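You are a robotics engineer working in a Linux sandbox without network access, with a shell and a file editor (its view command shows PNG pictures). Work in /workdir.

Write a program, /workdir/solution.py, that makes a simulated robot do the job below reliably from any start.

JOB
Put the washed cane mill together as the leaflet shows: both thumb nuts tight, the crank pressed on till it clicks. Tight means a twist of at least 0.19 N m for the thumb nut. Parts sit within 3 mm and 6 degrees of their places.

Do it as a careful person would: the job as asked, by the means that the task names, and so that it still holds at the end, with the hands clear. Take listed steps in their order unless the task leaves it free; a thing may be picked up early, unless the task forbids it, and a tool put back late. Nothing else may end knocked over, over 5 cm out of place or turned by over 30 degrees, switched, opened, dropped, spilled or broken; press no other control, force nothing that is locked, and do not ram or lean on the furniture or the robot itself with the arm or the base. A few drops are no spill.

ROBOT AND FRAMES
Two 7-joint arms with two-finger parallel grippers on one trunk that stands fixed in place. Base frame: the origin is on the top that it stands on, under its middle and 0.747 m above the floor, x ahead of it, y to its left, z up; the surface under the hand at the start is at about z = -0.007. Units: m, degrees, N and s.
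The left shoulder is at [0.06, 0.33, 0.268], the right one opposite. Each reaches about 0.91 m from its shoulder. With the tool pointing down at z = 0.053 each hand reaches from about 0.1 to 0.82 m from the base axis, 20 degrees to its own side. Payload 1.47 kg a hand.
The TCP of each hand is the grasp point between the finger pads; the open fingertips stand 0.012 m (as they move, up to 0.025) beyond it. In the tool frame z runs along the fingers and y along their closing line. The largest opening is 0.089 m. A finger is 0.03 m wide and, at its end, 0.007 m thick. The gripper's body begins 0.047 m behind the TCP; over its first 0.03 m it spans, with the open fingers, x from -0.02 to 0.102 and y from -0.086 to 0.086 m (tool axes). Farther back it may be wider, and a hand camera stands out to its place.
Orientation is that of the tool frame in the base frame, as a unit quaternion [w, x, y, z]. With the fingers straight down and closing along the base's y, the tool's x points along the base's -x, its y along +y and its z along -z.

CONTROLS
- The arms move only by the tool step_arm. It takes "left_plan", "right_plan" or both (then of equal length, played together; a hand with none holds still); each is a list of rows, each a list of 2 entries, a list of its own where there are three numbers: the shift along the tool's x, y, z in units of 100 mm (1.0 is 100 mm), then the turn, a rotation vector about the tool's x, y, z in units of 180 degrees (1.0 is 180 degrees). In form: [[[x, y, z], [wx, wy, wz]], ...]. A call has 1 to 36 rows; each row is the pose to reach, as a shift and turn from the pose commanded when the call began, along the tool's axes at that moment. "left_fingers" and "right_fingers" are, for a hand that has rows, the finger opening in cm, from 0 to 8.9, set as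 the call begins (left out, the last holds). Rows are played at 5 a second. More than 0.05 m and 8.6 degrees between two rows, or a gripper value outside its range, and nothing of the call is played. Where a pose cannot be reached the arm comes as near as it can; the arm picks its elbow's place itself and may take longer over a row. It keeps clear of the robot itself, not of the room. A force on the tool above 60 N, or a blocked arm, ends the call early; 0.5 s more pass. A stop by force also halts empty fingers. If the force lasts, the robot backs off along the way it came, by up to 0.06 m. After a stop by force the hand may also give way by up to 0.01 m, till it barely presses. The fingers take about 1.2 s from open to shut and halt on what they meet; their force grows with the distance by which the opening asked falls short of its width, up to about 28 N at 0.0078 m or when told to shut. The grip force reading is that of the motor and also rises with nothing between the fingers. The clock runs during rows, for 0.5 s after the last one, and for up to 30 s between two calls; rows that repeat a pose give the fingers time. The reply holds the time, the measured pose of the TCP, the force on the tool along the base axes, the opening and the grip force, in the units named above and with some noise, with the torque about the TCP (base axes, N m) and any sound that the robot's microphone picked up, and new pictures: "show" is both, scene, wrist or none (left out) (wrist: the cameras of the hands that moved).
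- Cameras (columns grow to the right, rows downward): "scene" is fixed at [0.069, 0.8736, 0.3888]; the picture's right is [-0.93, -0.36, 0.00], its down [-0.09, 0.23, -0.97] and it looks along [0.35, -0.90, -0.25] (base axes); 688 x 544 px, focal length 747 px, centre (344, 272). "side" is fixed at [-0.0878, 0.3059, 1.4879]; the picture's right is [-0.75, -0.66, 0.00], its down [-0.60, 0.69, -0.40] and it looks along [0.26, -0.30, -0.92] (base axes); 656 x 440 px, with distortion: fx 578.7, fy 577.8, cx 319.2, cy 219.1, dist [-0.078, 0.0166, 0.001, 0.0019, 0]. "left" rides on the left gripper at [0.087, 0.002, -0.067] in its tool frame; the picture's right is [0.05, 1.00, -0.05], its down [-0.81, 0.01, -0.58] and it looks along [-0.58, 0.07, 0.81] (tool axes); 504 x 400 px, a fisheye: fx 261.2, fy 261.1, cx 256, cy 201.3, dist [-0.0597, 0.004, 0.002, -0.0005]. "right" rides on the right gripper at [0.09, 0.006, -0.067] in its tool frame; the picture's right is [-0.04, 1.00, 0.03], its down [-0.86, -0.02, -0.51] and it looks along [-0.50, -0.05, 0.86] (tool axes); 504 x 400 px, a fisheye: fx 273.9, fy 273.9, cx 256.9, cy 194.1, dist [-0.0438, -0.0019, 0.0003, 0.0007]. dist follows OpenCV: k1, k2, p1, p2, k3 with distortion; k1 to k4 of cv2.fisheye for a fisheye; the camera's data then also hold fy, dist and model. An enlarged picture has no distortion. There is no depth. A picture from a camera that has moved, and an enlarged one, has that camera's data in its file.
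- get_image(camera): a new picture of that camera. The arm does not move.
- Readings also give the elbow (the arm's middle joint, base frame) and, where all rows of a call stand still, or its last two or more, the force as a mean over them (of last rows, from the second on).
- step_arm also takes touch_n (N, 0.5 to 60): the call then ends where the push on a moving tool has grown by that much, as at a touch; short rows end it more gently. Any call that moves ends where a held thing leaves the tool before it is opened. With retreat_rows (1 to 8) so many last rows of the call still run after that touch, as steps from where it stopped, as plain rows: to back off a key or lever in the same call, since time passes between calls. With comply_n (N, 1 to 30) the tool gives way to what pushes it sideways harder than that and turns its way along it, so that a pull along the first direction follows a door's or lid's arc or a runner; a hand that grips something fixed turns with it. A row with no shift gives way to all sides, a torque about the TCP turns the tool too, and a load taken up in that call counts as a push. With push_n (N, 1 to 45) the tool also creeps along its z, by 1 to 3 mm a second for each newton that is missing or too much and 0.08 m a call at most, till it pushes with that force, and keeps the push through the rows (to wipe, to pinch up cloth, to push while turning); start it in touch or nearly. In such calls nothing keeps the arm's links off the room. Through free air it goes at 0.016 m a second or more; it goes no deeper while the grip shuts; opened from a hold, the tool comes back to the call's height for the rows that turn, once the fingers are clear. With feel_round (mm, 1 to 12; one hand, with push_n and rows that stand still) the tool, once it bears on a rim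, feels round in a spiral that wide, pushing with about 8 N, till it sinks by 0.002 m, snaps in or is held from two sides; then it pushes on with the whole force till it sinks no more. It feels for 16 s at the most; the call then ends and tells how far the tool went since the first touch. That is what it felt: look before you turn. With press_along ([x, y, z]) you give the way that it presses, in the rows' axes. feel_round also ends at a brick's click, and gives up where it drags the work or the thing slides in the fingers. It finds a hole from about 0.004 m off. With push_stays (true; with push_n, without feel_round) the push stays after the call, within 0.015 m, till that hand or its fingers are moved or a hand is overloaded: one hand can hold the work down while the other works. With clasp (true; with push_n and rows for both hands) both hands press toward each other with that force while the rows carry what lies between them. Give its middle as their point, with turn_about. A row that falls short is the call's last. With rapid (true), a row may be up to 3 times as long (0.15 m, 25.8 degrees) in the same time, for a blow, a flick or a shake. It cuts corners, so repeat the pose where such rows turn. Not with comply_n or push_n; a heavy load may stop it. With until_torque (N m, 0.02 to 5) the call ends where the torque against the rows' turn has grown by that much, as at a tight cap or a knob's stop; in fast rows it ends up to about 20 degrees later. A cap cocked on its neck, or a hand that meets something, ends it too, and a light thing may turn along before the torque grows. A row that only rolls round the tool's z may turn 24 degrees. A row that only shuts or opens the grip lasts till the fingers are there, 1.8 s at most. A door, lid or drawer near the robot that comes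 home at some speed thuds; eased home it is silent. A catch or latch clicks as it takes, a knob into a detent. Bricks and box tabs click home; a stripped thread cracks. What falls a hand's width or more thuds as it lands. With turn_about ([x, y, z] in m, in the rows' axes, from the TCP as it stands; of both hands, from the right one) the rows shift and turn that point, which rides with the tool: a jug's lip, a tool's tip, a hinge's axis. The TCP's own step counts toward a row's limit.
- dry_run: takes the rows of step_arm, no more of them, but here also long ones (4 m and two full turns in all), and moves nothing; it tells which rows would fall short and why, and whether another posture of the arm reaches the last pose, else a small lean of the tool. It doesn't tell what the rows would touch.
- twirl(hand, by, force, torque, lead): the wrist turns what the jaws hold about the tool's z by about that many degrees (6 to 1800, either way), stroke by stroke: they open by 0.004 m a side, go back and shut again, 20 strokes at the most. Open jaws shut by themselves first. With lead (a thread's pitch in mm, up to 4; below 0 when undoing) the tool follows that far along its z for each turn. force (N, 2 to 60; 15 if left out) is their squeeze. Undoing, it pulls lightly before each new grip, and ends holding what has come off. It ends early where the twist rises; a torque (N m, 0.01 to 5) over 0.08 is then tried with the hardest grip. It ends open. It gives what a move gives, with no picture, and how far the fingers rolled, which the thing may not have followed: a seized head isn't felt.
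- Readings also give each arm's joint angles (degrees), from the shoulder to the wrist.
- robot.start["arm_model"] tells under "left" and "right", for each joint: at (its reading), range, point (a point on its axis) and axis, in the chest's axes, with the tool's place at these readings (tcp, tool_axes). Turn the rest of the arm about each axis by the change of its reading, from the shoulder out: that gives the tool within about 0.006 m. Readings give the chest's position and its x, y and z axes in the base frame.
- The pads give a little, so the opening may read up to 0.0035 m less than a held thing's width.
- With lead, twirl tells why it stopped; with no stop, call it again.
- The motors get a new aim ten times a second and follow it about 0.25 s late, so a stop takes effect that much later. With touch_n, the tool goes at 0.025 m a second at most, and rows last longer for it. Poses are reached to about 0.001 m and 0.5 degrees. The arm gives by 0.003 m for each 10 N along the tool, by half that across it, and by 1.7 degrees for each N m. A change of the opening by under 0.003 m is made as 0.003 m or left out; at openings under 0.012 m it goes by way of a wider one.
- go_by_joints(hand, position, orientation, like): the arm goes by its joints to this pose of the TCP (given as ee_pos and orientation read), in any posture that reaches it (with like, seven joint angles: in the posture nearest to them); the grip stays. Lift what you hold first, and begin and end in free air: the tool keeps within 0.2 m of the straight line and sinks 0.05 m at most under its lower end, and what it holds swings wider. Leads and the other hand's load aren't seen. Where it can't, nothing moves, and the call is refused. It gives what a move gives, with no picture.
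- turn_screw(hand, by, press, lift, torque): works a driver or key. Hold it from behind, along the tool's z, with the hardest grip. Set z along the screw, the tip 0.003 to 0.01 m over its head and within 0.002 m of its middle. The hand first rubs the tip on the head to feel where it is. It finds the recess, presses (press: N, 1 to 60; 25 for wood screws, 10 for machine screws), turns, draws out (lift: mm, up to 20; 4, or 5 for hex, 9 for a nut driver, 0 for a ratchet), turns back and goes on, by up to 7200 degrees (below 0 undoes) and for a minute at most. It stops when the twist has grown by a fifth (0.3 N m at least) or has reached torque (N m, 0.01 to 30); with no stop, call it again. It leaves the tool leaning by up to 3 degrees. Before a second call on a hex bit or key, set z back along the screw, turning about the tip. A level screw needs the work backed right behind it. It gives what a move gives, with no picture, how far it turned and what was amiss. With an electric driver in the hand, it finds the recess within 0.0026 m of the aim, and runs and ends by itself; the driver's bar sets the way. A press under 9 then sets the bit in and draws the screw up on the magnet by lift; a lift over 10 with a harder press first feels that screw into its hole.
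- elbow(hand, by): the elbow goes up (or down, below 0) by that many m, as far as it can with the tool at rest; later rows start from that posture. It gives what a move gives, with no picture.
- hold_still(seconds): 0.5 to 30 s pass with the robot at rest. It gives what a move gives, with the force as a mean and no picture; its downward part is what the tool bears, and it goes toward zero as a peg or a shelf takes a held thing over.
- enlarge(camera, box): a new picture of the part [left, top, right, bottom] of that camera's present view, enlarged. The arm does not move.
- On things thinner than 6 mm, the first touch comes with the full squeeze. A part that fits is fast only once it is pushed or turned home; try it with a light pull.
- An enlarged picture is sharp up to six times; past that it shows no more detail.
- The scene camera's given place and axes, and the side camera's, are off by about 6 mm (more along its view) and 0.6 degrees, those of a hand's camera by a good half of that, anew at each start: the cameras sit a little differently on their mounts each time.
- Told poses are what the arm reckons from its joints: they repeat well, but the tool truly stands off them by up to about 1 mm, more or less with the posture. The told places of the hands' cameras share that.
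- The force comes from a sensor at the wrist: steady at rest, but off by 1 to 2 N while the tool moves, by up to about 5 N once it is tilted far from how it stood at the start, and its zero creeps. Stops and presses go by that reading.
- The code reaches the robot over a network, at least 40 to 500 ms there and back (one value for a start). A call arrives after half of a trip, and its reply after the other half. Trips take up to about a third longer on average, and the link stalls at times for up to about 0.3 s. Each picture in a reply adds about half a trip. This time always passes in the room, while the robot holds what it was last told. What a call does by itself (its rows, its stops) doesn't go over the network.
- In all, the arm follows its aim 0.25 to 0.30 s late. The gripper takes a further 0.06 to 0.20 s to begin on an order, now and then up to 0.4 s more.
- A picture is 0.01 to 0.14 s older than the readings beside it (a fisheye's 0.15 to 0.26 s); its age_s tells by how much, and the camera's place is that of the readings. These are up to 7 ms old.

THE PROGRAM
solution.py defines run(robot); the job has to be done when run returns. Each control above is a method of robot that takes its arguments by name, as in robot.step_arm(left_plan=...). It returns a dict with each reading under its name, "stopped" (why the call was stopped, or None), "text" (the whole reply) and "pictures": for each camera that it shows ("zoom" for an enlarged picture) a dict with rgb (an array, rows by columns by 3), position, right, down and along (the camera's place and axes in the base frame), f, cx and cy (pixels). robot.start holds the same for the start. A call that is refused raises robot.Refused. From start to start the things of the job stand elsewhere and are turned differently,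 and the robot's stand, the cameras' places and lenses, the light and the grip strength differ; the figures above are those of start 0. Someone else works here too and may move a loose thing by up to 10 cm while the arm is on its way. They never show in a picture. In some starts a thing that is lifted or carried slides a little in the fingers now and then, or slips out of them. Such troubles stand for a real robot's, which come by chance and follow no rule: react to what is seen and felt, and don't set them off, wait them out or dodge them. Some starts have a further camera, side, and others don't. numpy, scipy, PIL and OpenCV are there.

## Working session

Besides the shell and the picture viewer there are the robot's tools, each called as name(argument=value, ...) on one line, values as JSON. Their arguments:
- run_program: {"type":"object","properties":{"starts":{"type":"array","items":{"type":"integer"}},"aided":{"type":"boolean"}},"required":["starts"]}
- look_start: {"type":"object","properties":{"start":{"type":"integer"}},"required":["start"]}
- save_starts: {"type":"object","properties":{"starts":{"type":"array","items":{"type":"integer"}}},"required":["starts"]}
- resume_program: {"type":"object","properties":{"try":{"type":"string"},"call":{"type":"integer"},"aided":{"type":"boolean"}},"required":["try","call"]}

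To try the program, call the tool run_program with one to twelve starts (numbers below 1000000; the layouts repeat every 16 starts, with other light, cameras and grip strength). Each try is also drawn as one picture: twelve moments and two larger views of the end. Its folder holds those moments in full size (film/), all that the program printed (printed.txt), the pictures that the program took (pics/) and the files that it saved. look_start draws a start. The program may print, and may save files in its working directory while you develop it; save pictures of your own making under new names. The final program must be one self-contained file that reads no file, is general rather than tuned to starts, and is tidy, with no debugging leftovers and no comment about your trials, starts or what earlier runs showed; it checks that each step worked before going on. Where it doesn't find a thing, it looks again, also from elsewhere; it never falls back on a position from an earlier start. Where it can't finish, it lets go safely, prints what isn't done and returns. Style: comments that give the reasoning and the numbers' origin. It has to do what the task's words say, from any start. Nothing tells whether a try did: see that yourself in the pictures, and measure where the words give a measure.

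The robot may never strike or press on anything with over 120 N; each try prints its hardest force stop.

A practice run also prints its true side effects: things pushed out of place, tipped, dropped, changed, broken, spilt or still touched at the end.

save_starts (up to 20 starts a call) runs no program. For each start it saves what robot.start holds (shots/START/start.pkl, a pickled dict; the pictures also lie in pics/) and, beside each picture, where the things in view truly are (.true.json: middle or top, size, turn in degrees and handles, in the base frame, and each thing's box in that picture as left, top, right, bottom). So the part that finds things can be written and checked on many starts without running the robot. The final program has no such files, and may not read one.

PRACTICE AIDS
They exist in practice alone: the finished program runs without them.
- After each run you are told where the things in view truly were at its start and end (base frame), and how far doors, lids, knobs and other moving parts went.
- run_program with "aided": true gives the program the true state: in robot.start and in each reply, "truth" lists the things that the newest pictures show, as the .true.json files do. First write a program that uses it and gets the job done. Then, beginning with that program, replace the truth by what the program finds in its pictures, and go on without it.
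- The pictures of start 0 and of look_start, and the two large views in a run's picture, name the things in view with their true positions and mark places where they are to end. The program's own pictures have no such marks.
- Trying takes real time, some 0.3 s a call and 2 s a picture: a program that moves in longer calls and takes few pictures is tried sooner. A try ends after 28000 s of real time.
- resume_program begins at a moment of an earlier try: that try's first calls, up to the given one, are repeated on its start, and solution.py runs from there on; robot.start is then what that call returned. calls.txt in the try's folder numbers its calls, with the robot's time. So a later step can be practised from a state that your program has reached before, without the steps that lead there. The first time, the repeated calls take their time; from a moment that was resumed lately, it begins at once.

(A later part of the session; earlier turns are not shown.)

```bash
cd /workdir; grep -n "== carry\|TROUBLE" runs/035_start30/log.txt | cut -c1-200 | tail -32
```

```text
228:[511s c385 cpu48] == carry strainer on the cup | strainer [ 417.45 -565.16   10.05] right cost 5.8 w 52.0 lean 0.0 0.05 final
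249:[552s c414 cpu50] == carry chute in the small slot | chute [ 412.62 -347.42   14.64] right cost 5.46 w 26.4 lean 16.97 0.05 final
298:[626s c473 cpu51] == carry top plate on the posts | top plate [ 316.42 -352.46   21.08] right cost 4.67 w 39.7 lean 0.27 0.05 final
319:[667s c501 cpu53] == carry bush in the top plate (middle) | bush [141.45 149.31   9.92] right cost 7.63 w 26.5 lean 0.46 0.05 final
344:[717s c536 cpu55] == carry bush in the top plate (left) | bush [274.6  -52.94  10.29] left cost 8.25 w 26.5 lean 0.46 0.05 final
368:[788s c579 cpu63] == carry bush in the top plate (right) | bush [168.77 312.43  11.61] left cost 25.1 w 26.5 lean 34.55 174.7 [0.44 0.47 0.01]
383:[846s c608 cpu66] == carry bush in the top plate (right) | bush [440.61 461.04  11.8 ] left cost 14.19 w 26.5 lean 40.61 30.0 [ 0.48  0.34 -0.  ]
397:[884s c628 cpu67] == carry bush in the top plate (right) | bush [480.23 339.91   9.7 ] left cost 6.42 w 26.5 lean 0.25 0.05 final
423:[935s c668 cpu68] == carry thumb nut tight on its stud (left) | thumb nut [ 453.01 -126.58    6.63] left cost 5.2 w 28.2 lean 2.46 0.05 final
445:[1158s c695 cpu68] == carry thumb nut tight on its stud (right) | thumb nut [230.23 243.4   13.63] right cost 6.08 w 28.2 lean 0.6 0.05 final
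453:[1181s c708 cpu68] TROUBLE the thumb nut slipped out of the fingers
455:[1190s c720 cpu69] == carry thumb nut tight on its stud (right) | thumb nut [289.46 186.95  13.66] left cost 5.2 w 28.2 lean 0.0 0.05 final
479:[1424s c759 cpu71] == carry crank clicked onto the long axle | crank [426.15  13.18   9.84] left cost 12.76 w 18.9 lean 29.84 60.11 [0.41 0.5  0.  ]
493:[1462s c779 cpu71] == carry crank clicked onto the long axle | crank [460.44 500.27  27.26] left cost 4.74 w 24.5 lean 4.46 0.05 final
613:[1582s c893 cpu96] TROUBLE the crank won't go in
621:[1604s c903 cpu97] == carry crank clicked onto the long axle | crank [460.19 499.84  27.22] left cost 4.92 w 24.5 lean 4.64 0.05 final
623:[1608s c907 cpu97] TROUBLE the crank isn't where it was seen
625:[1616s c919 cpu98] == carry crank clicked onto the long axle | crank [440.83 465.62  25.69] left cost 5.15 w 24.5 lean 4.16 0.05 final
633:[1636s c931 cpu99] TROUBLE the crank slipped out of the fingers
636:[1658s c952 cpu100] == carry crank clicked onto the long axle | crank [547.77 203.04   9.93] right cost 13.1 w 18.9 lean 44.63 45.18 [ 0.11 -0.    0.  ]
651:[1700s c974 cpu101] == carry crank clicked onto the long axle | crank [160.22   0.24  27.2 ] left cost 4.89 w 24.5 lean 4.61 0.05 final
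720:[1812s c1056 cpu112] TROUBLE the crank slipped out of the fingers
724:[1841s c1079 cpu119] == carry crank clicked onto the long axle | crank [ 498.47 -282.37   13.42] right cost 18.6 w 7.4 lean 10.49 13.4 [ 0.13 -0.57  0.01]
739:[1896s c1108 cpu121] == carry crank clicked onto the long axle | crank [ 180.71 -599.85    9.63] right cost 15.49 w 18.9 lean 44.94 45.18 [ 0.11 -0.    0.  ]
753:[1936s c1128 cpu122] == carry crank clicked onto the long axle | crank [160.3    0.39  27.19] left cost 4.89 w 24.5 lean 4.6 0.05 final
759:[1957s c1139 cpu122] TROUBLE the crank slipped out of the fingers
762:[1976s c1153 cpu122] == carry crank clicked onto the long axle | crank [142.26   0.92  26.77] left cost 4.91 w 24.5 lean 4.08 0.05 final
768:[1996s c1164 cpu123] TROUBLE the crank slipped out of the fingers
776:[2189s c1410 cpu155] TROUBLE no crank is to be seen
783:[2361s c1630 cpu184] TROUBLE no crank is to be seen
790:[2533s c1850 cpu211] TROUBLE no crank is to be seen
797:[2700s c2070 cpu235] TROUBLE no crank is to be seen
```

```bash
cd /workdir; sed -n '318,344p;466,474p;541,579p' runs/035_start14/log.txt | cut -c1-170
```

```text
[717s c522 cpu65] == carry bush in the top plate (middle) | bush [141.29 149.33   9.97] right cost 7.65 w 26.5 lean 0.44 0.08 final
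[725s c526 cpu65] locate bush 0.97 147 [-0.29  0.13  0.15] tilt 0.17 z 0.4
[729s c527 cpu66] home [ 0.25 -0.63 -0.42] [-0.19 -0.12  0.3 ]
[729s c528 cpu66] locate bush 0.84 163 [ 0.41 -0.17 -0.37] tilt 0.14 z 0.04
[730s c529 cpu66] home [0.04 0.04 0.55] [-0.19 -0.12  0.3 ]
[733s c531 cpu66] closed 26.5 for 27.19 [-0.3  0.1  0.2]
[738s c532 cpu66] home [-0.16 -0.76 -0.  ] [-0.04 -0.16 -0.21]
[738s c533 cpu66] hold 0.87 121 [-0.21 -0.37  0.32] [ 0.1 -0.1  0. ]
[741s c536 cpu66] hold 0.82 122 [ 0.03 -0.29 -0.06] [-0.02 -0.08 -0.  ]
[741s c538 cpu66] review thumb nut 0.69 was 0.73 [-0.47  0.38 -0.19]
[743s c539 cpu66] home [ 0.45 -0.34 -0.21] [-0.03 -0.14  0.14]
[744s c540 cpu66] home [-0.55 -0.14  0.08] [-0.07 -0.03  0.14]
[744s c541 cpu66] hold 0.84 122 [-0.06 -0.09  0.04] [-0.01  0.03 -0.  ]
[744s c542 cpu66] host 0.92 138 [ 0.71 -0.64 -0.04]
[746s c543 cpu66] home [ 0.18 -0.49 -0.18] [-0.05  0.02 -0.02]
[746s c543 cpu66] try (0, 0)
[758s c545 cpu66] in (0, 0) [ 0.71 -0.32  0.29] [-0.7  -0.22 -4.3 ]
[760s c546 cpu66] pressed 16 [343.8 -53.6 171.2] [-3.1 -1.8 14.6] [ 0.01  0.02 -0.01]
[764s c550 cpu66] firm 0.29 -0.61
[767s c551 cpu66] pressed 16 [343.1 -53.8 170.9] [-2.7 -1.1 14.7] [-0.1   0.1  -0.01]
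[771s c555 cpu66] firm -0.61 -0.82
[771s c556 cpu66] hold 1.0 43 [-0.78 -0.21 -0.88] [-0.1  -0.57 -0.01]
[774s c558 cpu66] home [-0.2 -0.  -0.3] [ 0.07  0.06 -0.02]
[774s c559 cpu66] sits bush 1.0 73 [-0.27  0.81  0.13] 0.72
[775s c560 cpu66] home [-0.15 -0.   -0.11] [ 0.05  0.04 -0.01]
[793s c570 cpu68] locate bush 0.87 333 [-0.06  0.34 -0.41] tilt 0.53 z 0.26
[813s c581 cpu69] locate bush 0.8 480 [ 0.67 -0.31  0.06] tilt 70.13 z -0.73
[1305s c765 cpu94] == carry thumb nut tight on its stud (right) | thumb nut [229.92 243.65  13.02] right cost 6.05 w 28.2 lean 0.39 0.08 final
[1306s c766 cpu94] REFUSED go_by_joints was refused: it found no way there; nothing moved right [0.23 0.24 0.24] [73.56 25.48  0.   81.26 -0.19 73.61 59.66]
[1306s c766 cpu94] via 2 8.0
[1309s c767 cpu94] REFUSED go_by_joints was refused: it found no way there; nothing moved right [0.23 0.24 0.24] [73.56 25.48  0.   81.26 -0.19 73.61 59.66]
[1309s c767 cpu94] via 2 8.0
[1311s c768 cpu94] REFUSED go_by_joints was refused: it found no way there; nothing moved right [0.23 0.24 0.24] [73.56 25.48  0.   81.26 -0.19 73.61 59.66]
[1311s c768 cpu94] via 2 8.0
[1312s c769 cpu94] REFUSED go_by_joints was refused: it found no way there; nothing moved right [0.23 0.24 0.24] [73.56 25.48  0.   81.26 -0.19 73.61 59.66]
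[1312s c769 cpu94] TROUBLE the arm finds no way there
[1599s c838 cpu97] == carry crank clicked onto the long axle | crank [460.33 500.09  27.22] left cost 4.74 w 24.5 lean 4.63 0.08 final
[1604s c842 cpu97] locate crank 0.67 227 [-0.63  0.46  0.1 ] tilt 4.2 z -0.21
[1608s c843 cpu97] home [-0.27 -0.41 -0.02] [-0.21  0.03 -0.06]
[1608s c844 cpu97] locate crank 0.67 198 [ 0.33  0.26 -0.33] tilt 3.68 z -1.01
[1609s c845 cpu97] home [0.13 0.41 0.28] [ 0.11 -0.14  0.22]
[1614s c847 cpu97] closed 25.1 for 25.14 [ 0.8 -0.6 -0.7]
[1619s c848 cpu97] home [-0.07  0.11 -0.03] [ 0.11 -0.02  0.22]
[1619s c849 cpu97] hold 0.91 100 [-1.25  0.27 -1.03] [-0.7   2.06  1.02]
[1622s c852 cpu97] hold 0.81 103 [-0.36  0.15 -1.21] [-0.19  1.54 -0.21]
[1624s c853 cpu97] home [-0.17  0.63 -0.12] [-0.16 -0.17 -0.21]
[1625s c854 cpu97] home [-0.37 -0.37 -0.01] [-0.16 -0.17 -0.21]
[1625s c855 cpu97] hold 0.8 100 [ 1.32 -0.17 -1.24] [ 0.04 -0.18 -0.11]
[1625s c856 cpu97] host 0.93 61 [ 0.31 -0.14 -0.18]
[1626s c857 cpu97] home [-0.21 -0.2   0.28] [ 0.04 -0.19 -0.17]
[1626s c857 cpu97] try (0, 0)
[1631s c858 cpu97] in (0, 0) [-1.59  0.12  4.04] [-2.75  0.09 -1.75]
[1631s c859 cpu98] hold 0.35 34 [-29.99   0.07 -28.93] [-0.13 43.55  0.54]
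[1634s c861 cpu98] home [ 0.04  0.15 -0.  ] [ 0.01  0.18 -0.03]
[1638s c863 cpu98] home [ 0.36 -0.05  0.84] [0.4  0.11 0.13]
[1641s c864 cpu98] press 20 [ 0.26 -0.25  2.14]  [ 0.4 -0.1 -0.4]
[1642s c865 cpu98] home [-0.04  0.05 -0.46] [-0.08 -0.09  0.13]
[1646s c866 cpu98] press 32 [ 0.16 -0.35  0.84] heard: snap [ 0.9 -0.5 -1.2]
[1648s c867 cpu98] home [-0.1   0.8   0.04] [ 0.  0. -0.]
[1656s c873 cpu101] sits crank 0.17 600 [ 0.18 -1.14  1.04] 1.92
[1664s c876 cpu101] home [ 0.06  0.39 -0.6 ] [ 0.17 -0.07  0.01]
[1672s c881 cpu101] home [0.06 0.09 0.13] [-0.06 -0.17  0.06]
[1679s c887 cpu104] sits crank 0.16 601 [-0.06 -1.08  1.06] 0.87
[1679s c887 cpu104] TROUBLE the crank doesn't point to the right post
[1688s c893 cpu106] sits crank 0.18 602 [-0.18 -1.38  0.56] 1.52
[1696s c896 cpu106] home [ 0.36  0.29 -0.4 ] [ 0.09  0.   -0.04]
[1705s c901 cpu106] home [-0.44  0.39 -0.07] [-0.07 -0.01 -0.03]
[1712s c907 cpu109] sits crank 0.18 601 [-0.05 -1.06  1.09] 1.08
[1712s c907 cpu109] TROUBLE the crank doesn't point to the right post
[1721s c913 cpu112] sits crank 0.17 602 [-0.05 -1.05  1.31] 0.94
[1729s c916 cpu112] home [-0.34  0.39  0.2 ] [ 0.03 -0.24  0.03]
[1738s c921 cpu112] home [0.56 0.09 0.33] [-0.16  0.07 -0.03]
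[1744s c927 cpu115] sits crank 0.18 602 [-0.14 -1.16  0.3 ] 2.48
[1744s c927 cpu115] TROUBLE the crank doesn't point to the right post
[1751s c928 cpu115] END
```

```bash
cd /workdir; sed -n '493,530p;605,635p' runs/035_start30/log.txt | cut -c1-170
```

```text
[1462s c779 cpu71] == carry crank clicked onto the long axle | crank [460.44 500.27  27.26] left cost 4.74 w 24.5 lean 4.46 0.05 final
[1467s c783 cpu71] locate crank 0.7 244 [ 0.11  0.2  -0.54] tilt 4.1 z -0.91
[1470s c784 cpu71] home [-0.58  0.28  0.11] [ 0.09 -0.08 -0.04]
[1470s c785 cpu71] locate crank 0.7 255 [-0.17 -0.29 -0.18] tilt 4.29 z -0.95
[1472s c786 cpu71] home [ 0.27 -0.33  0.02] [ 0.05 -0.28 -0.25]
[1477s c788 cpu71] closed 25.3 for 25.18 [-0.2 -0.6  0.1]
[1481s c789 cpu71] home [-0.03 -0.23 -0.12] [-0.06  0.18 -0.02]
[1481s c790 cpu72] hold 0.51 222 [ 0.74  0.06 38.91] [ -0.03 -43.21  -0.72]
[1485s c793 cpu73] hold 0.17 203 [  4.27  -0.45 -25.78] [ 0.84 29.03  0.08]
[1487s c794 cpu73] home [0.46 0.18 0.04] [ 0.23 -0.7   0.16]
[1488s c795 cpu73] home [1.76 0.48 1.65] [ 0.03 -0.81  0.37]
[1488s c796 cpu73] hold 0.11 189 [  2.32  -0.08 -37.02] [ 0.55 40.39  0.12]
[1488s c797 cpu73] host 0.82 53 [ 0.09  0.01 -0.04]
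[1490s c798 cpu73] home [1.57 0.98 1.99] [-0.32 -0.65  0.42]
[1490s c798 cpu73] try (0, 0)
[1492s c799 cpu73] in (0, 0) [-0.01 -2.48 23.25] [-0.93  1.32  2.95]
[1492s c800 cpu74] hold 0.11 203 [  4.34  -0.1  -25.57] [ 0.81 28.55 -0.37]
[1494s c801 cpu74] home [1.68 0.43 2.17] [-0.19 -0.11  0.17]
[1494s c802 cpu75] hold 0.12 198 [  3.7   -0.08 -28.95] [ 0.53 32.6  -0.23]
[1494s c803 cpu75] host 0.84 59 [ 0.28  0.03 -0.13]
[1496s c804 cpu75] home [1.86 1.05 1.87] [-0.17 -0.31  0.36]
[1496s c804 cpu75] try (1, 0)
[1498s c805 cpu75] in (0, 0) [ 0.81 -2.19 22.74] [-0.79  1.59  3.78]
[1498s c806 cpu76] hold 0.14 192 [  3.61  -0.28 -33.05] [ 0.31 36.44 -0.86]
[1500s c807 cpu76] home [0.9  0.19 1.66] [ 0.06 -0.4   0.26]
[1500s c808 cpu77] hold 0.12 192 [  4.12  -0.26 -33.37] [ 0.46 36.08 -0.26]
[1500s c809 cpu77] host 0.88 59 [ 0.2   0.02 -0.07]
[1502s c810 cpu77] home [ 1.48 -0.33  1.71] [ 0.01 -0.24  0.09]
[1502s c810 cpu77] try (-1, 0)
[1503s c811 cpu77] in (0, 0) [-0.62 -1.64 22.99] [-1.42  1.26  0.71]
[1503s c812 cpu77] hold 0.11 198 [  2.5   -0.43 -29.54] [ 0.46 33.23  0.21]
[1505s c813 cpu77] home [0.61 0.45 2.05] [-0.03  0.    0.09]
[1505s c814 cpu78] hold 0.1 192 [  3.98  -0.26 -33.84] [ 0.63 36.46  0.11]
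[1505s c815 cpu78] host 0.82 57 [ 0.18  0.02 -0.04]
[1507s c816 cpu78] home [1.24 0.85 1.48] [0.07 0.05 0.15]
[1507s c816 cpu78] try (2, 0)
[1509s c817 cpu78] in (0, 0) [ 2.12 -1.46 22.04] [-1.13  3.65  2.62]
[1512s c819 cpu78] in (0, 0) [ 2.52 -1.4  21.87] [-1.44  3.42  3.26]
[1576s c887 cpu94] home [0.64 0.77 0.03] [-0.16 -0.26  0.16]
[1576s c888 cpu95] hold 0.11 192 [  4.02  -0.15 -33.36] [ 0.65 36.4  -0.29]
[1576s c889 cpu95] host 0.89 57 [ 0.31  0.04 -0.05]
[1578s c890 cpu95] home [ 0.09 -2.43  1.6 ] [-0.43 -0.19  0.08]
[1578s c890 cpu95] try (-3, 0)
[1580s c891 cpu95] in (0, 0) [-0.4   0.18 23.06] [-2.31  1.91 -1.53]
[1580s c892 cpu96] hold 0.09 189 [  0.81  -0.29 -36.76] [ 0.12 41.22  0.46]
[1582s c893 cpu96] home [-0.33 -1.92  2.08] [-0.06 -0.23  0.02]
[1582s c893 cpu96] TROUBLE the crank won't go in
[1583s c894 cpu96] home [-1.55  0.66 -0.99] [ 0.47  0.34 -0.09]
[1590s c897 cpu97] hold 0.04 206 [  4.64   0.03 -25.72] [-0.31 28.76  0.95]
[1595s c898 cpu97] home [-0.24  0.02 -0.21] [-0.08 -0.01 -0.03]
[1595s c899 cpu97] hold 0.03 197 [  3.79  -0.14 -33.08] [-0.11 37.74  0.41]
[1597s c900 cpu97] home [ 0.06  0.12 -0.11] [-0.08 -0.01 -0.03]
[1598s c901 cpu97] down [ 0.17 -0.21  3.18] [-0.5  0.1 -0.8]
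[1604s c903 cpu97] home [ 0.16 -0.48  0.26] [-0.06 -0.06  0.11]
[1604s c903 cpu97] == carry crank clicked onto the long axle | crank [460.19 499.84  27.22] left cost 4.92 w 24.5 lean 4.64 0.05 final
[1608s c907 cpu97] locate crank 0.04 223 [-2.7   3.74 -0.06] tilt 9.45 z -5.11
[1608s c907 cpu97] TROUBLE the crank isn't where it was seen
[1616s c919 cpu98] found crank 0.78 [440.83 465.62  25.69] tilt 4.16
[1616s c919 cpu98] == carry crank clicked onto the long axle | crank [440.83 465.62  25.69] left cost 5.15 w 24.5 lean 4.16 0.05 final
[1621s c923 cpu98] locate crank 0.76 313 [-0.24 -0.32 -0.26] tilt 4.46 z -1.96
[1626s c924 cpu98] home [-0.13 -0.48  0.03] [ 0.02  0.17 -0.07]
[1626s c925 cpu98] locate crank 0.76 306 [-0.26 -0.56  0.12] tilt 4.47 z -2.06
[1627s c926 cpu98] home [ 0.3   0.1  -0.28] [ 0.03 -0.3  -0.07]
[1631s c928 cpu98] closed 25.3 for 25.18 [-0.1 -0.4 -0.1]
[1636s c929 cpu98] home [-0.1 -0.1  0.6] [ 0.02 -0.07  0.05]
[1636s c930 cpu99] hold 0.09 64 [ 3.48 -0.12 40.16] [ 0.12 46.02 -0.17]
[1636s c931 cpu99] TROUBLE the crank slipped out of the fingers
[1646s c943 cpu99] found crank 0.9 [547.87 203.3   10.28] tilt 89.88
[1658s c952 cpu99] locate crank 0.9 937 [-0.1  -0.25 -0.35] tilt 89.6 z -1.55
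```

```bash
cd /workdir; cat vv.py | head -30; ls runs/035_start14/ runs/035_start14/pics | tail -40 | tr '\n' ' '; python3 vv.py 035_start14 849 855 859 870 873
```

```text
# vv.py RUN call call ... : tile the zooms of these calls (upright)
import sys,glob,os,pickle,cv2,numpy as np
d='runs/'+sys.argv[1]; R=[]
with open(d+'/views.pkl','rb') as h:
    while True:
        try: R.append(pickle.load(h))
        except EOFError: break
F=sorted(glob.glob(d+'/pics/*_zoom.png'),key=lambda f:int(os.path.basename(f).split('_')[0]))
ims=[]
for c in map(int,sys.argv[2:]):
    r=min(R,key=lambda r:abs(r['call']-c)); im=cv2.resize(cv2.imread(F[r['n']-1])[::-1,::-1],(330,330),interpolation=cv2.INTER_AREA)
    cv2.putText(im,str(r['call']),(5,20),0,.6,(255,0,255),2); ims.append(im)
n=len(ims) if len(ims)<=4 else (len(ims)+1)//2
while len(ims)%n: ims.append(0*ims[0])
cv2.imwrite('v/a.png',np.vstack([np.hstack(ims[i:i+n]) for i in range(0,len(ims),n)]))
907_zoom.json 907_zoom.png 910_zoom.json 910_zoom.png 912_zoom.json 912_zoom.png 920_zoom.json 920_zoom.png 922_zoom.json 922_zoom.png 927_zoom.json 927_zoom.png 930_zoom.json 930_zoom.png 934_zoom.json 934_zoom.png 935_zoom.json 935_zoom.png 938_zoom.json 938_zoom.png 949_zoom.json 949_zoom.png 952_zoom.json 952_zoom.png 963_zoom.json 963_zoom.png 966_zoom.json 966_zoom.png 969_zoom.json 969_zoom.png 972_zoom.json 972_zoom.png 983_zoom.json 983_zoom.png 987_zoom.json 987_zoom.png 990_zoom.json 990_zoom.png 993_zoom.json 993_zoom.png 
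```

View /workdir/v/a.png

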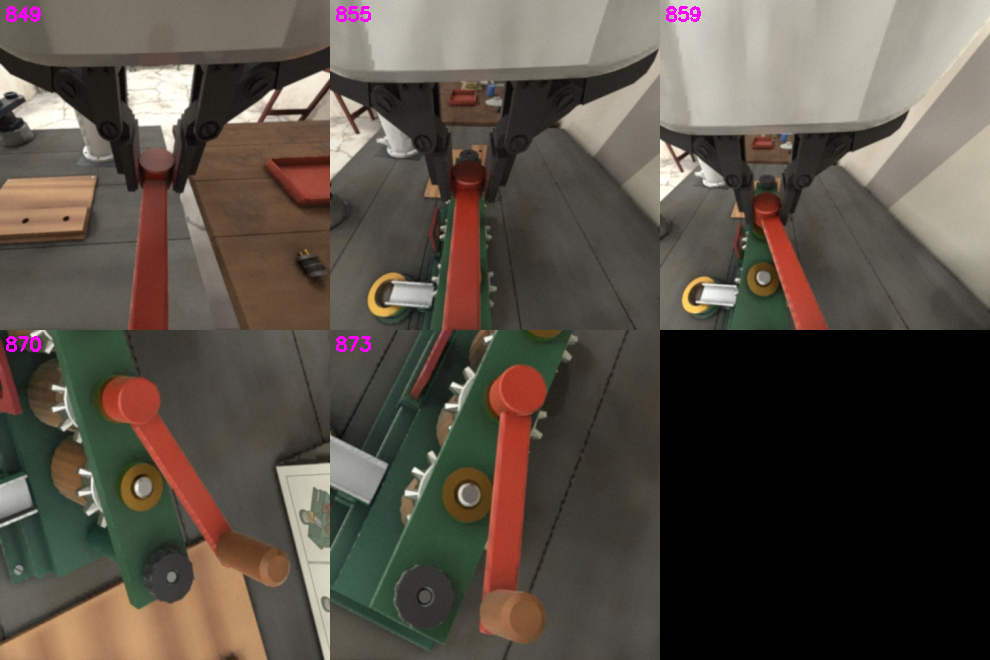

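```bash
cd /workdir; python3 vv.py 035_start30 785 790 793 796 925 930 1139 1164; cp v/a.png v/b.png; python3 vv.py 035_start14 884 887 904 927; sed -n '651,665p;715,720p;753,768p' runs/035_start30/log.txt | cut -c1-150 | grep -v home
```

```text
[1700s c974 cpu101] == carry crank clicked onto the long axle | crank [160.22   0.24  27.2 ] left cost 4.89 w 24.5 lean 4.61 0.05 final
[1710s c979 cpu101] locate crank 0.69 245 [ 0.09  1.07 -0.43] tilt 4.12 z -0.86
[1714s c981 cpu101] locate crank 0.72 256 [-0.01 -0.07 -0.59] tilt 4.31 z -1.36
[1720s c984 cpu101] closed 25.3 for 25.18 [-0.7 -0.8 -0.1]
[1724s c986 cpu101] hold 0.54 210 [ 1.99  0.1  38.66] [ -0.37 -39.71  -0.79]
[1730s c989 cpu102] hold 0.23 190 [  2.51  -0.44 -34.22] [ 1.12 32.47  0.26]
[1733s c992 cpu103] hold 0.21 188 [ -1.33  -0.61 -41.02] [ 1.49 43.57  0.55]
[1733s c993 cpu103] host 0.6 57 [ 0.36  0.04 -0.01]
[1735s c994 cpu103] try (0, 0)
[1803s c1047 cpu111] in (0, 0) [ 2.44  0.78 10.8 ] [ 1.66  0.13 -1.22]
[1806s c1048 cpu111] pressed 16 [345.2 -37.9 202.5] [-2.9  1.1 16.3] [-0.13  0.04  0.03]
[1811s c1053 cpu111] firm 10.8 10.94
[1812s c1054 cpu111] in (0, 0) [ 3.29  0.27 10.75] [ 0.66 -0.04 -2.19]
[1812s c1055 cpu112] hold 0.18 188 [ -1.2   -0.69 -40.81] [ 1.2  45.07  0.59]
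[1812s c1056 cpu112] TROUBLE the crank slipped out of the fingers
[1936s c1128 cpu122] == carry crank clicked onto the long axle | crank [160.3    0.39  27.19] left cost 4.89 w 24.5 lean 4.6 0.05 final
[1947s c1133 cpu122] locate crank 0.7 244 [-0.15  0.6  -0.67] tilt 4.12 z -1.11
[1951s c1135 cpu122] locate crank 0.74 254 [ 0.22 -0.21  0.06] tilt 4.28 z -0.96
[1957s c1138 cpu122] closed 25.3 for 25.18 [-0.4 -0.5  0.1]
[1957s c1139 cpu122] TROUBLE the crank slipped out of the fingers
[1976s c1153 cpu122] found crank 0.75 [142.26   0.92  26.77] tilt 4.08
[1976s c1153 cpu122] == carry crank clicked onto the long axle | crank [142.26   0.92  26.77] left cost 4.91 w 24.5 lean 4.08 0.05 final
[1987s c1158 cpu123] locate crank 0.69 245 [ 0.09 -0.12 -0.34] tilt 4.11 z -1.21
[1990s c1160 cpu123] locate crank 0.7 253 [-0.21 -0.31 -0.1 ] tilt 4.26 z -1.23
[1996s c1163 cpu123] closed 25.3 for 25.18 [-0.3 -0.2 -0.1]
[1996s c1164 cpu123] TROUBLE the crank slipped out of the fingers
```

View /workdir/v/b.png

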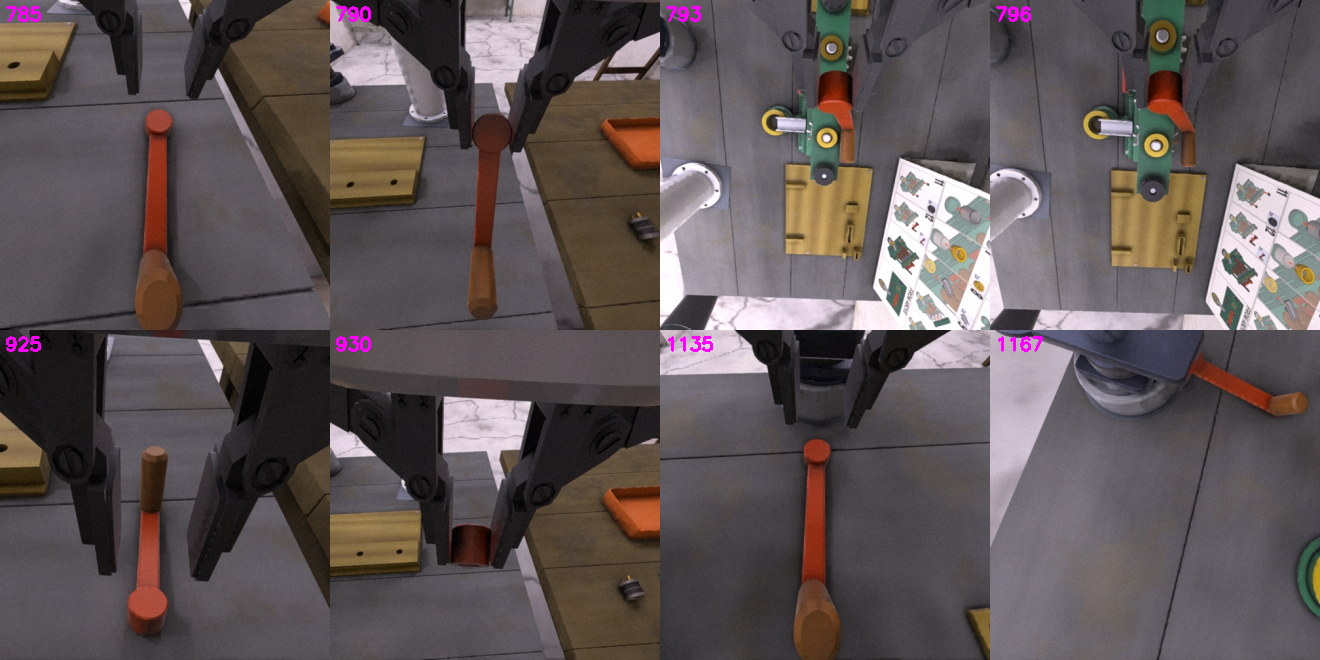

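View /workdir/v/a.png

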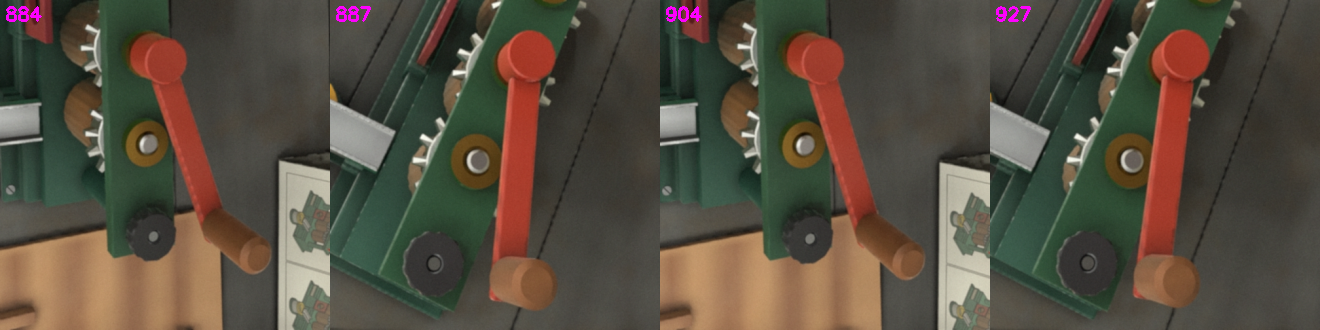

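```bash
cd /workdir; cat src/c_parts.py
```

```text
# ----------------------------------------------------------------------------
# The kit's drawings, measured from enlarged pictures, in millimetres at size 1.
# The mill's frame: origin on the table under the middle roller, x toward the
# cup's end, y toward the back. Each part is drawn upright, as it is fitted.
# ----------------------------------------------------------------------------

DECK, POST_TOP, STUD_TOP, SEAT_FLOOR = 47.3, 130.45, 155.5, 3.7
ROLLERS_X, POSTS_X = (0.0, -54.0, 54.0), (-106.1, 106.1)
SEAT, FEED_SLOT, CHUTE_SLOT = (56.8, -102.3), (-27.05, -42.7, 33.3), (56.9, -53.2, 30.2)
SHANK, FLANGE, STUB, PLATE, CUP_HEIGHT, SPIGOT = 11.32, 7.62, 14.95, 11.2, 30.1, 9.8
SLOT_DEPTH, HUB, HUB_BORE, BOARD, TEETH = 14.05, 21.5, 17.5, 5.7, 14


def socket(x, y, z, half_length):
    """The walls of a slot, the pillar under them, and the slot itself."""
    across = (x - half_length - 3.6, x + half_length + 3.6)
    return ([box(across, (y - 6.55, y + 6.55), (z, z + SLOT_DEPTH)), box(across, (y - 6.55, -40), (4, z), drawn=False)],
            slot((x - half_length, x + half_length), (y - 2.95, y + 2.95), (z, z + SLOT_DEPTH)))


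def mill_shape():
    (feed_walls, feed_slot), (chute_walls, chute_slot) = socket(*FEED_SLOT, 24.2), socket(*CHUTE_SLOT, 10.17)
    post = [(0, DECK), (9.42, DECK), (9.42, POST_TOP), (3.74, POST_TOP), (3.74, 153.5), (2.8, STUD_TOP), (0, STUD_TOP)]
    seat = [(0, 0), (32.14, 0), (32.14, 10.4), (27.16, 10.4), (25.27, 8.45), (25.27, SEAT_FLOOR), (0, SEAT_FLOOR)]
    return Shape([box((-121.2, 121.2), (-35.95, 34.1), (2, DECK)), box((-128.3, 128.3), (-59.2, 38.4), (0, 4.2)),
                  box((-121.2, 121.2), (-47.3, -30), (2, 33.2)), box((-89.6, 89.6), (29.3, 33.7), (42, 52.85)),
                  *feed_walls, *chute_walls, Lathe(seat, shift((*SEAT, 0))),
                  *(Lathe(post, shift((x, 0, 0))) for x in POSTS_X)],
                 [feed_slot, chute_slot, *(bore(9.8, 34.2, DECK, x) for x in ROLLERS_X)], step=3.5)


def roller_shape(height):
    tooth = [(x, side * y, z) for x, y in ((22.5, 2.8), (29.37, 1.5)) for side in (-1, 1) for z in (77.3, 83.4)]
    return Shape([Lathe([(0, 0), (4.5, 0), (5.63, 1.2), (5.63, STUB), (22.6, STUB), (23.6, 15.85), (23.6, 72.8),
                         (23.25, 88.0), (5.63, 88.0), (5.63, height - 1.2), (4.5, height), (0, height)]),
                  Convex(tooth + [(22.5, 0, 72.6), (22.5, 0, 88.1)], copies=TEETH)], step=2.5)


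def chute_shape():
    slope = shift((0, 1.2, 14.5)) @ turn(X, 3.0)
    return Shape([box((-9.5, 9.5), (-1.9, 1.9), (0, 15)), box((-13.2, 13.2), (-42.0, 14.3), (0, 1.9), slope),
                  *(box(x, (-42.0, 14.3), (0, 11.8), slope) for x in ((-13.2, -11.35), (11.35, 13.2)))])


class Grip:
    """Where the pads may go: their closing line, the width there, and the patch between two corners
    that they bear on. Only a final grip serves to fit the part; the others serve to turn it over.
    What is to be screwed or pressed on must be held with the tool on its axis."""

    def __init__(self, closing, width, corner, opposite, final=True, on_axis=False, cost=0.0):
        self.closing, self.width, self.final, self.on_axis, self.cost = unit(closing), width, final, on_axis, cost
        self.corners = np.array([corner, opposite], float)

    def serves_to_fit(self, tool):
        return self.final and (not self.on_axis or tool[2, 2] < -0.999 and norm(tool[:2, 3]) < 0.002)


class Kind:
    """A sort of part. rests: its directions that may point up as it is laid on the table; falls: further ones after a fall.
    turns: into how many equal turns round its z it looks the same (0: it is round)."""

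    def __init__(self, name, count, shape, colours, turns, rests, falls=(), grips=()):
        self.name, self.count, self.shape, self.colours = name, count, shape, colours
        self.turns, self.grips = turns, grips
        self.rests, self.falls = ([turn(Y, 180) if angle(up, -Z) < 1 else swing(up, Z) for up in ups] for ups in (rests, falls))


def roller(name, count, height):
    return Kind(name, count, roller_shape(height), ("brown", "grey"), TEETH, [Z, (1, 0, 0.086)], [],
                [Grip(Y, 11.3, (0, 0, 90), (0, 0, height - 1.5)), Grip(Y, 47.2, (0, 0, 35), (0, 0, 68), cost=0.5)])


MILL = Kind("mill", 1, mill_shape(), ("green",), 1, [Z])
BUSH = Kind("bush", 6, Shape([Lathe([(6.15, 0), (8.38, 0), (9.46, 1.1), (9.46, SHANK), (13.23, SHANK), (13.23, 18.94),
                                     (7.35, 18.94), (6.15, 17.7)])], step=1.5),
            ("yellow",), 0, [Z, X, (1, 0, 0.37)], [-Z],
            [Grip(Y, 26.5, (0, 0, SHANK), (0, 0, 18.9)), Grip(Y, 18.9, (0, 0, 1), (0, 0, 10), final=False)])
LONG_ROLLER, SHORT_ROLLER = roller("long-axle roller", 1, 137.1), roller("short-axle roller", 2, 112.6)
FEED_PLATE = Kind("feed plate", 1, Shape([box((-23.57, 23.57), (-2.33, 2.33), (0, 69.9))],
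                                         [bore(15.2, -2.33, 2.33, 0, 43.4, turn(X, 90))]),
                  ("red",), 2, [Z], [Y, X, -Z],
                  [Grip(Y, 4.7, (-20, 0, 56), (20, 0, 69.9)), Grip(X, 47.1, (0, -2.3, 46), (0, 2.3, 69.9)),
                   Grip(Y, 4.7, (-22, 0, 2), (22, 0, 28), final=False), Grip(X, 47.1, (0, -2.3, 12), (0, 2.3, 32), final=False)])
CUP = Kind("cup", 1, Shape([Lathe([(0, 0), (23.45, 0), (24.63, 1.35), (24.63, CUP_HEIGHT), (21.47, CUP_HEIGHT),
                                   (21.47, 3.9), (0, 3.9)])]),
           ("grey",), 0, [Z], [-Z, X],
           [Grip(Y, 49.3, (0, 0, 13), (0, 0, CUP_HEIGHT)), Grip(Y, 49.3, (0, 0, 2), (0, 0, 18), final=False)])
STRAINER = Kind("strainer", 1, Shape([Lathe([(0, 0), (18.6, 0), (20.75, 1.73), (20.75, SPIGOT), (25.92, SPIGOT),
                                             (25.92, 18.37), (17.8, 18.37), (17.8, 2.6), (0, 2.6)])]),
                ("yellow",), 0, [Z], [-Z, X],
                [Grip(Y, 52.0, (0, 0, SPIGOT), (0, 0, 18.37)), Grip(Y, 41.5, (0, 0, 1.7), (0, 0, 9), final=False)])
CHUTE = Kind("chute", 1, chute_shape(), ("grey",), 1, [(0, 0.316, 1)], [X, -X, (0, 0.052, -1)],
             [Grip(X, 26.4, (0, -30, 14), (0, -2, 25)), Grip((0, 1, 0.052), 56.3, (-13, -12.8, 14), (13, -13.4, 25), final=False)])
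TOP_PLATE = Kind("top plate", 1, Shape([box((-121.2, 121.2), (-19.8, 19.8), (0, PLATE))],
                                       [*(bore(10.1, 0, PLATE, x) for x in ROLLERS_X),
                                        *(bore(4.58, 0, PLATE, x) for x in POSTS_X)], step=3),
                 ("green",), 2, [Z], [], [Grip(Y, 39.7, (-16, 0, 0), (16, 0, PLATE))])
NUT = Kind("thumb nut", 2, Shape([Lathe([(4.05, 0), (8.4, 0), (8.4, 4.9), (13.45, 4.9), (13.45, 15.17), (4.05, 15.17)])],
                                 step=1.5),
           ("grey",), 0, [Z], [-Z, X],
           [Grip(Y, 28.2, (0, 0, 4.9), (0, 0, 15.1), on_axis=True), Grip(Y, 16.8, (0, 0, 0), (0, 0, 4.4), final=False)])
CRANK = Kind("crank", 1, Shape([Lathe([(7.3, 0), (12.27, 0), (12.27, HUB), (0, HUB), (0, HUB_BORE), (6, HUB_BORE), (6, 1.3)]),
                                box((9, 111.9), (-6.95, 6.95), (8.0, 15.3)),
                                Lathe([(0, 15.3), (9.45, 15.3), (9.45, 56.4), (6.6, 59.2), (0, 59.2)], shift((102.6, 0, 0)))]),
             ("red", "brown"), 1, [(-0.028, 1, 0), (-0.028, -1, 0), (-0.08, 0, 1)], [],
             [Grip(Y, 24.5, (0, 0, 3), (0, 0, HUB), on_axis=True), Grip(X, 18.9, (102.6, 0, 22), (102.6, 0, 56), final=False),
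              Grip(Z, 7.4, (35, -7, 11.65), (70, 7, 11.65), final=False)])
KINDS = (BUSH, LONG_ROLLER, SHORT_ROLLER, FEED_PLATE, CUP, STRAINER, CHUTE, TOP_PLATE, NUT, CRANK)


class Step:
    """One part's place in the mill's frame, how far above that it can meet a rim,
    and how proud of it it may seem while still in the hand (mm; the job allows 3 in the end)."""

    def __init__(self, kind, where, place, *rims, proud=2.2):
        self.kind, self.name, self.place, self.rims, self.proud = kind, f"{kind.name} {where}", np.array(place), np.array(rims), proud
        self.snug = kind in (BUSH, FEED_PLATE, CHUTE)     # too light to sink home in a close fit
        self.part = None    # the part, once it is seen to sit there


def leaflet():
    sides, plate_top = ("middle", "left", "right"), POST_TOP + PLATE
    roller_foot = DECK + FLANGE - STUB
    rollers = list(zip((LONG_ROLLER, SHORT_ROLLER, SHORT_ROLLER), sides, ROLLERS_X))
    return [*(Step(BUSH, f"in the base ({side})", (x, 0, DECK - SHANK), SHANK) for _, side, x in rollers),
            *(Step(kind, f"in its bush ({side})", (x, 0, roller_foot), STUB) for kind, side, x in rollers),
            Step(FEED_PLATE, "in the wide slot", FEED_SLOT, SLOT_DEPTH, proud=5),
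            Step(CUP, "in its seat", (*SEAT, SEAT_FLOOR), 7),
            Step(STRAINER, "on the cup", (*SEAT, SEAT_FLOOR + CUP_HEIGHT - SPIGOT), SPIGOT),
            Step(CHUTE, "in the small slot", CHUTE_SLOT, SLOT_DEPTH, proud=5),
            Step(TOP_PLATE, "on the posts", (0, 0, POST_TOP), STUD_TOP - POST_TOP),
            *(Step(BUSH, f"in the top plate ({side})", (x, 0, plate_top - SHANK),
                   roller_foot + kind.shape.high[2] - plate_top + SHANK, SHANK) for kind, side, x in rollers),
            *(Step(NUT, f"tight on its stud ({side})", (x, 0, plate_top), STUD_TOP - plate_top, proud=10.5)
              for side, x in zip(sides[1:], POSTS_X)),
            Step(CRANK, "clicked onto the long axle", (0, 0, roller_foot + LONG_ROLLER.shape.high[2] - HUB_BORE), HUB_BORE, proud=5)]


# What is fixed to the table round the mill, in the mill's frame. The two draining boards grow with the kit,
# about middles that stay put.
BOARDS = (
    ((-291.2, -19.3, 0),
     Shape([box((-118.5, 118.5), (-90.2, 90.2), (-20, BOARD)), box((-118.5, 118.5), (27.8, 84.8), (3, 22))], step=5)),
    ((308.1, 17.3, 0),
     Shape([box((-133, 134.5), (-105.5, 107.5), (-20, BOARD)), box((-35.3, -12), (51.5, 79.6), (3, 13.4)),
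            box((104, 130), (82.1, 95.1), (3, 19.8)), box((106, 124.4), (52.5, 59.7), (3, 20.3)),
            box((-87.4, -78), (-105, -56), (3, 15.1)), box((73.6, 83), (-105, -56), (3, 15.1)),
            box((20.5, 77.2), (58.6, 72.5), (3, 18.9))], [slot((24, 73.7), (62.1, 69.1), (BOARD, 18.9))], step=5)))
WALL = Shape([box((-1000, 1000), (440, 540), (0, 1200))], step=50)
LEAFLET_SECTION = ((0, 0), (154, 275), (170, 0))     # its stand, from the foot back and up
TABLE_X, TABLE_Y = (-630, 620), (-400, 420)
# The robot's own feet, columns and camera pole, in the base frame.
STANDS = (*(Shape([box((-25, 145), (y - 63, y + 63), (-20, 2)), rod(64, -10, 330, 60, y)], step=10) for y in (-330, 330)),
          Shape([rod(60, -10, 40), Convex([(x + back, y, z) for x in (-35, 35) for y in (-30, 30)
                                           for back, z in ((0, 0), (-95, 820))])], step=10))
```

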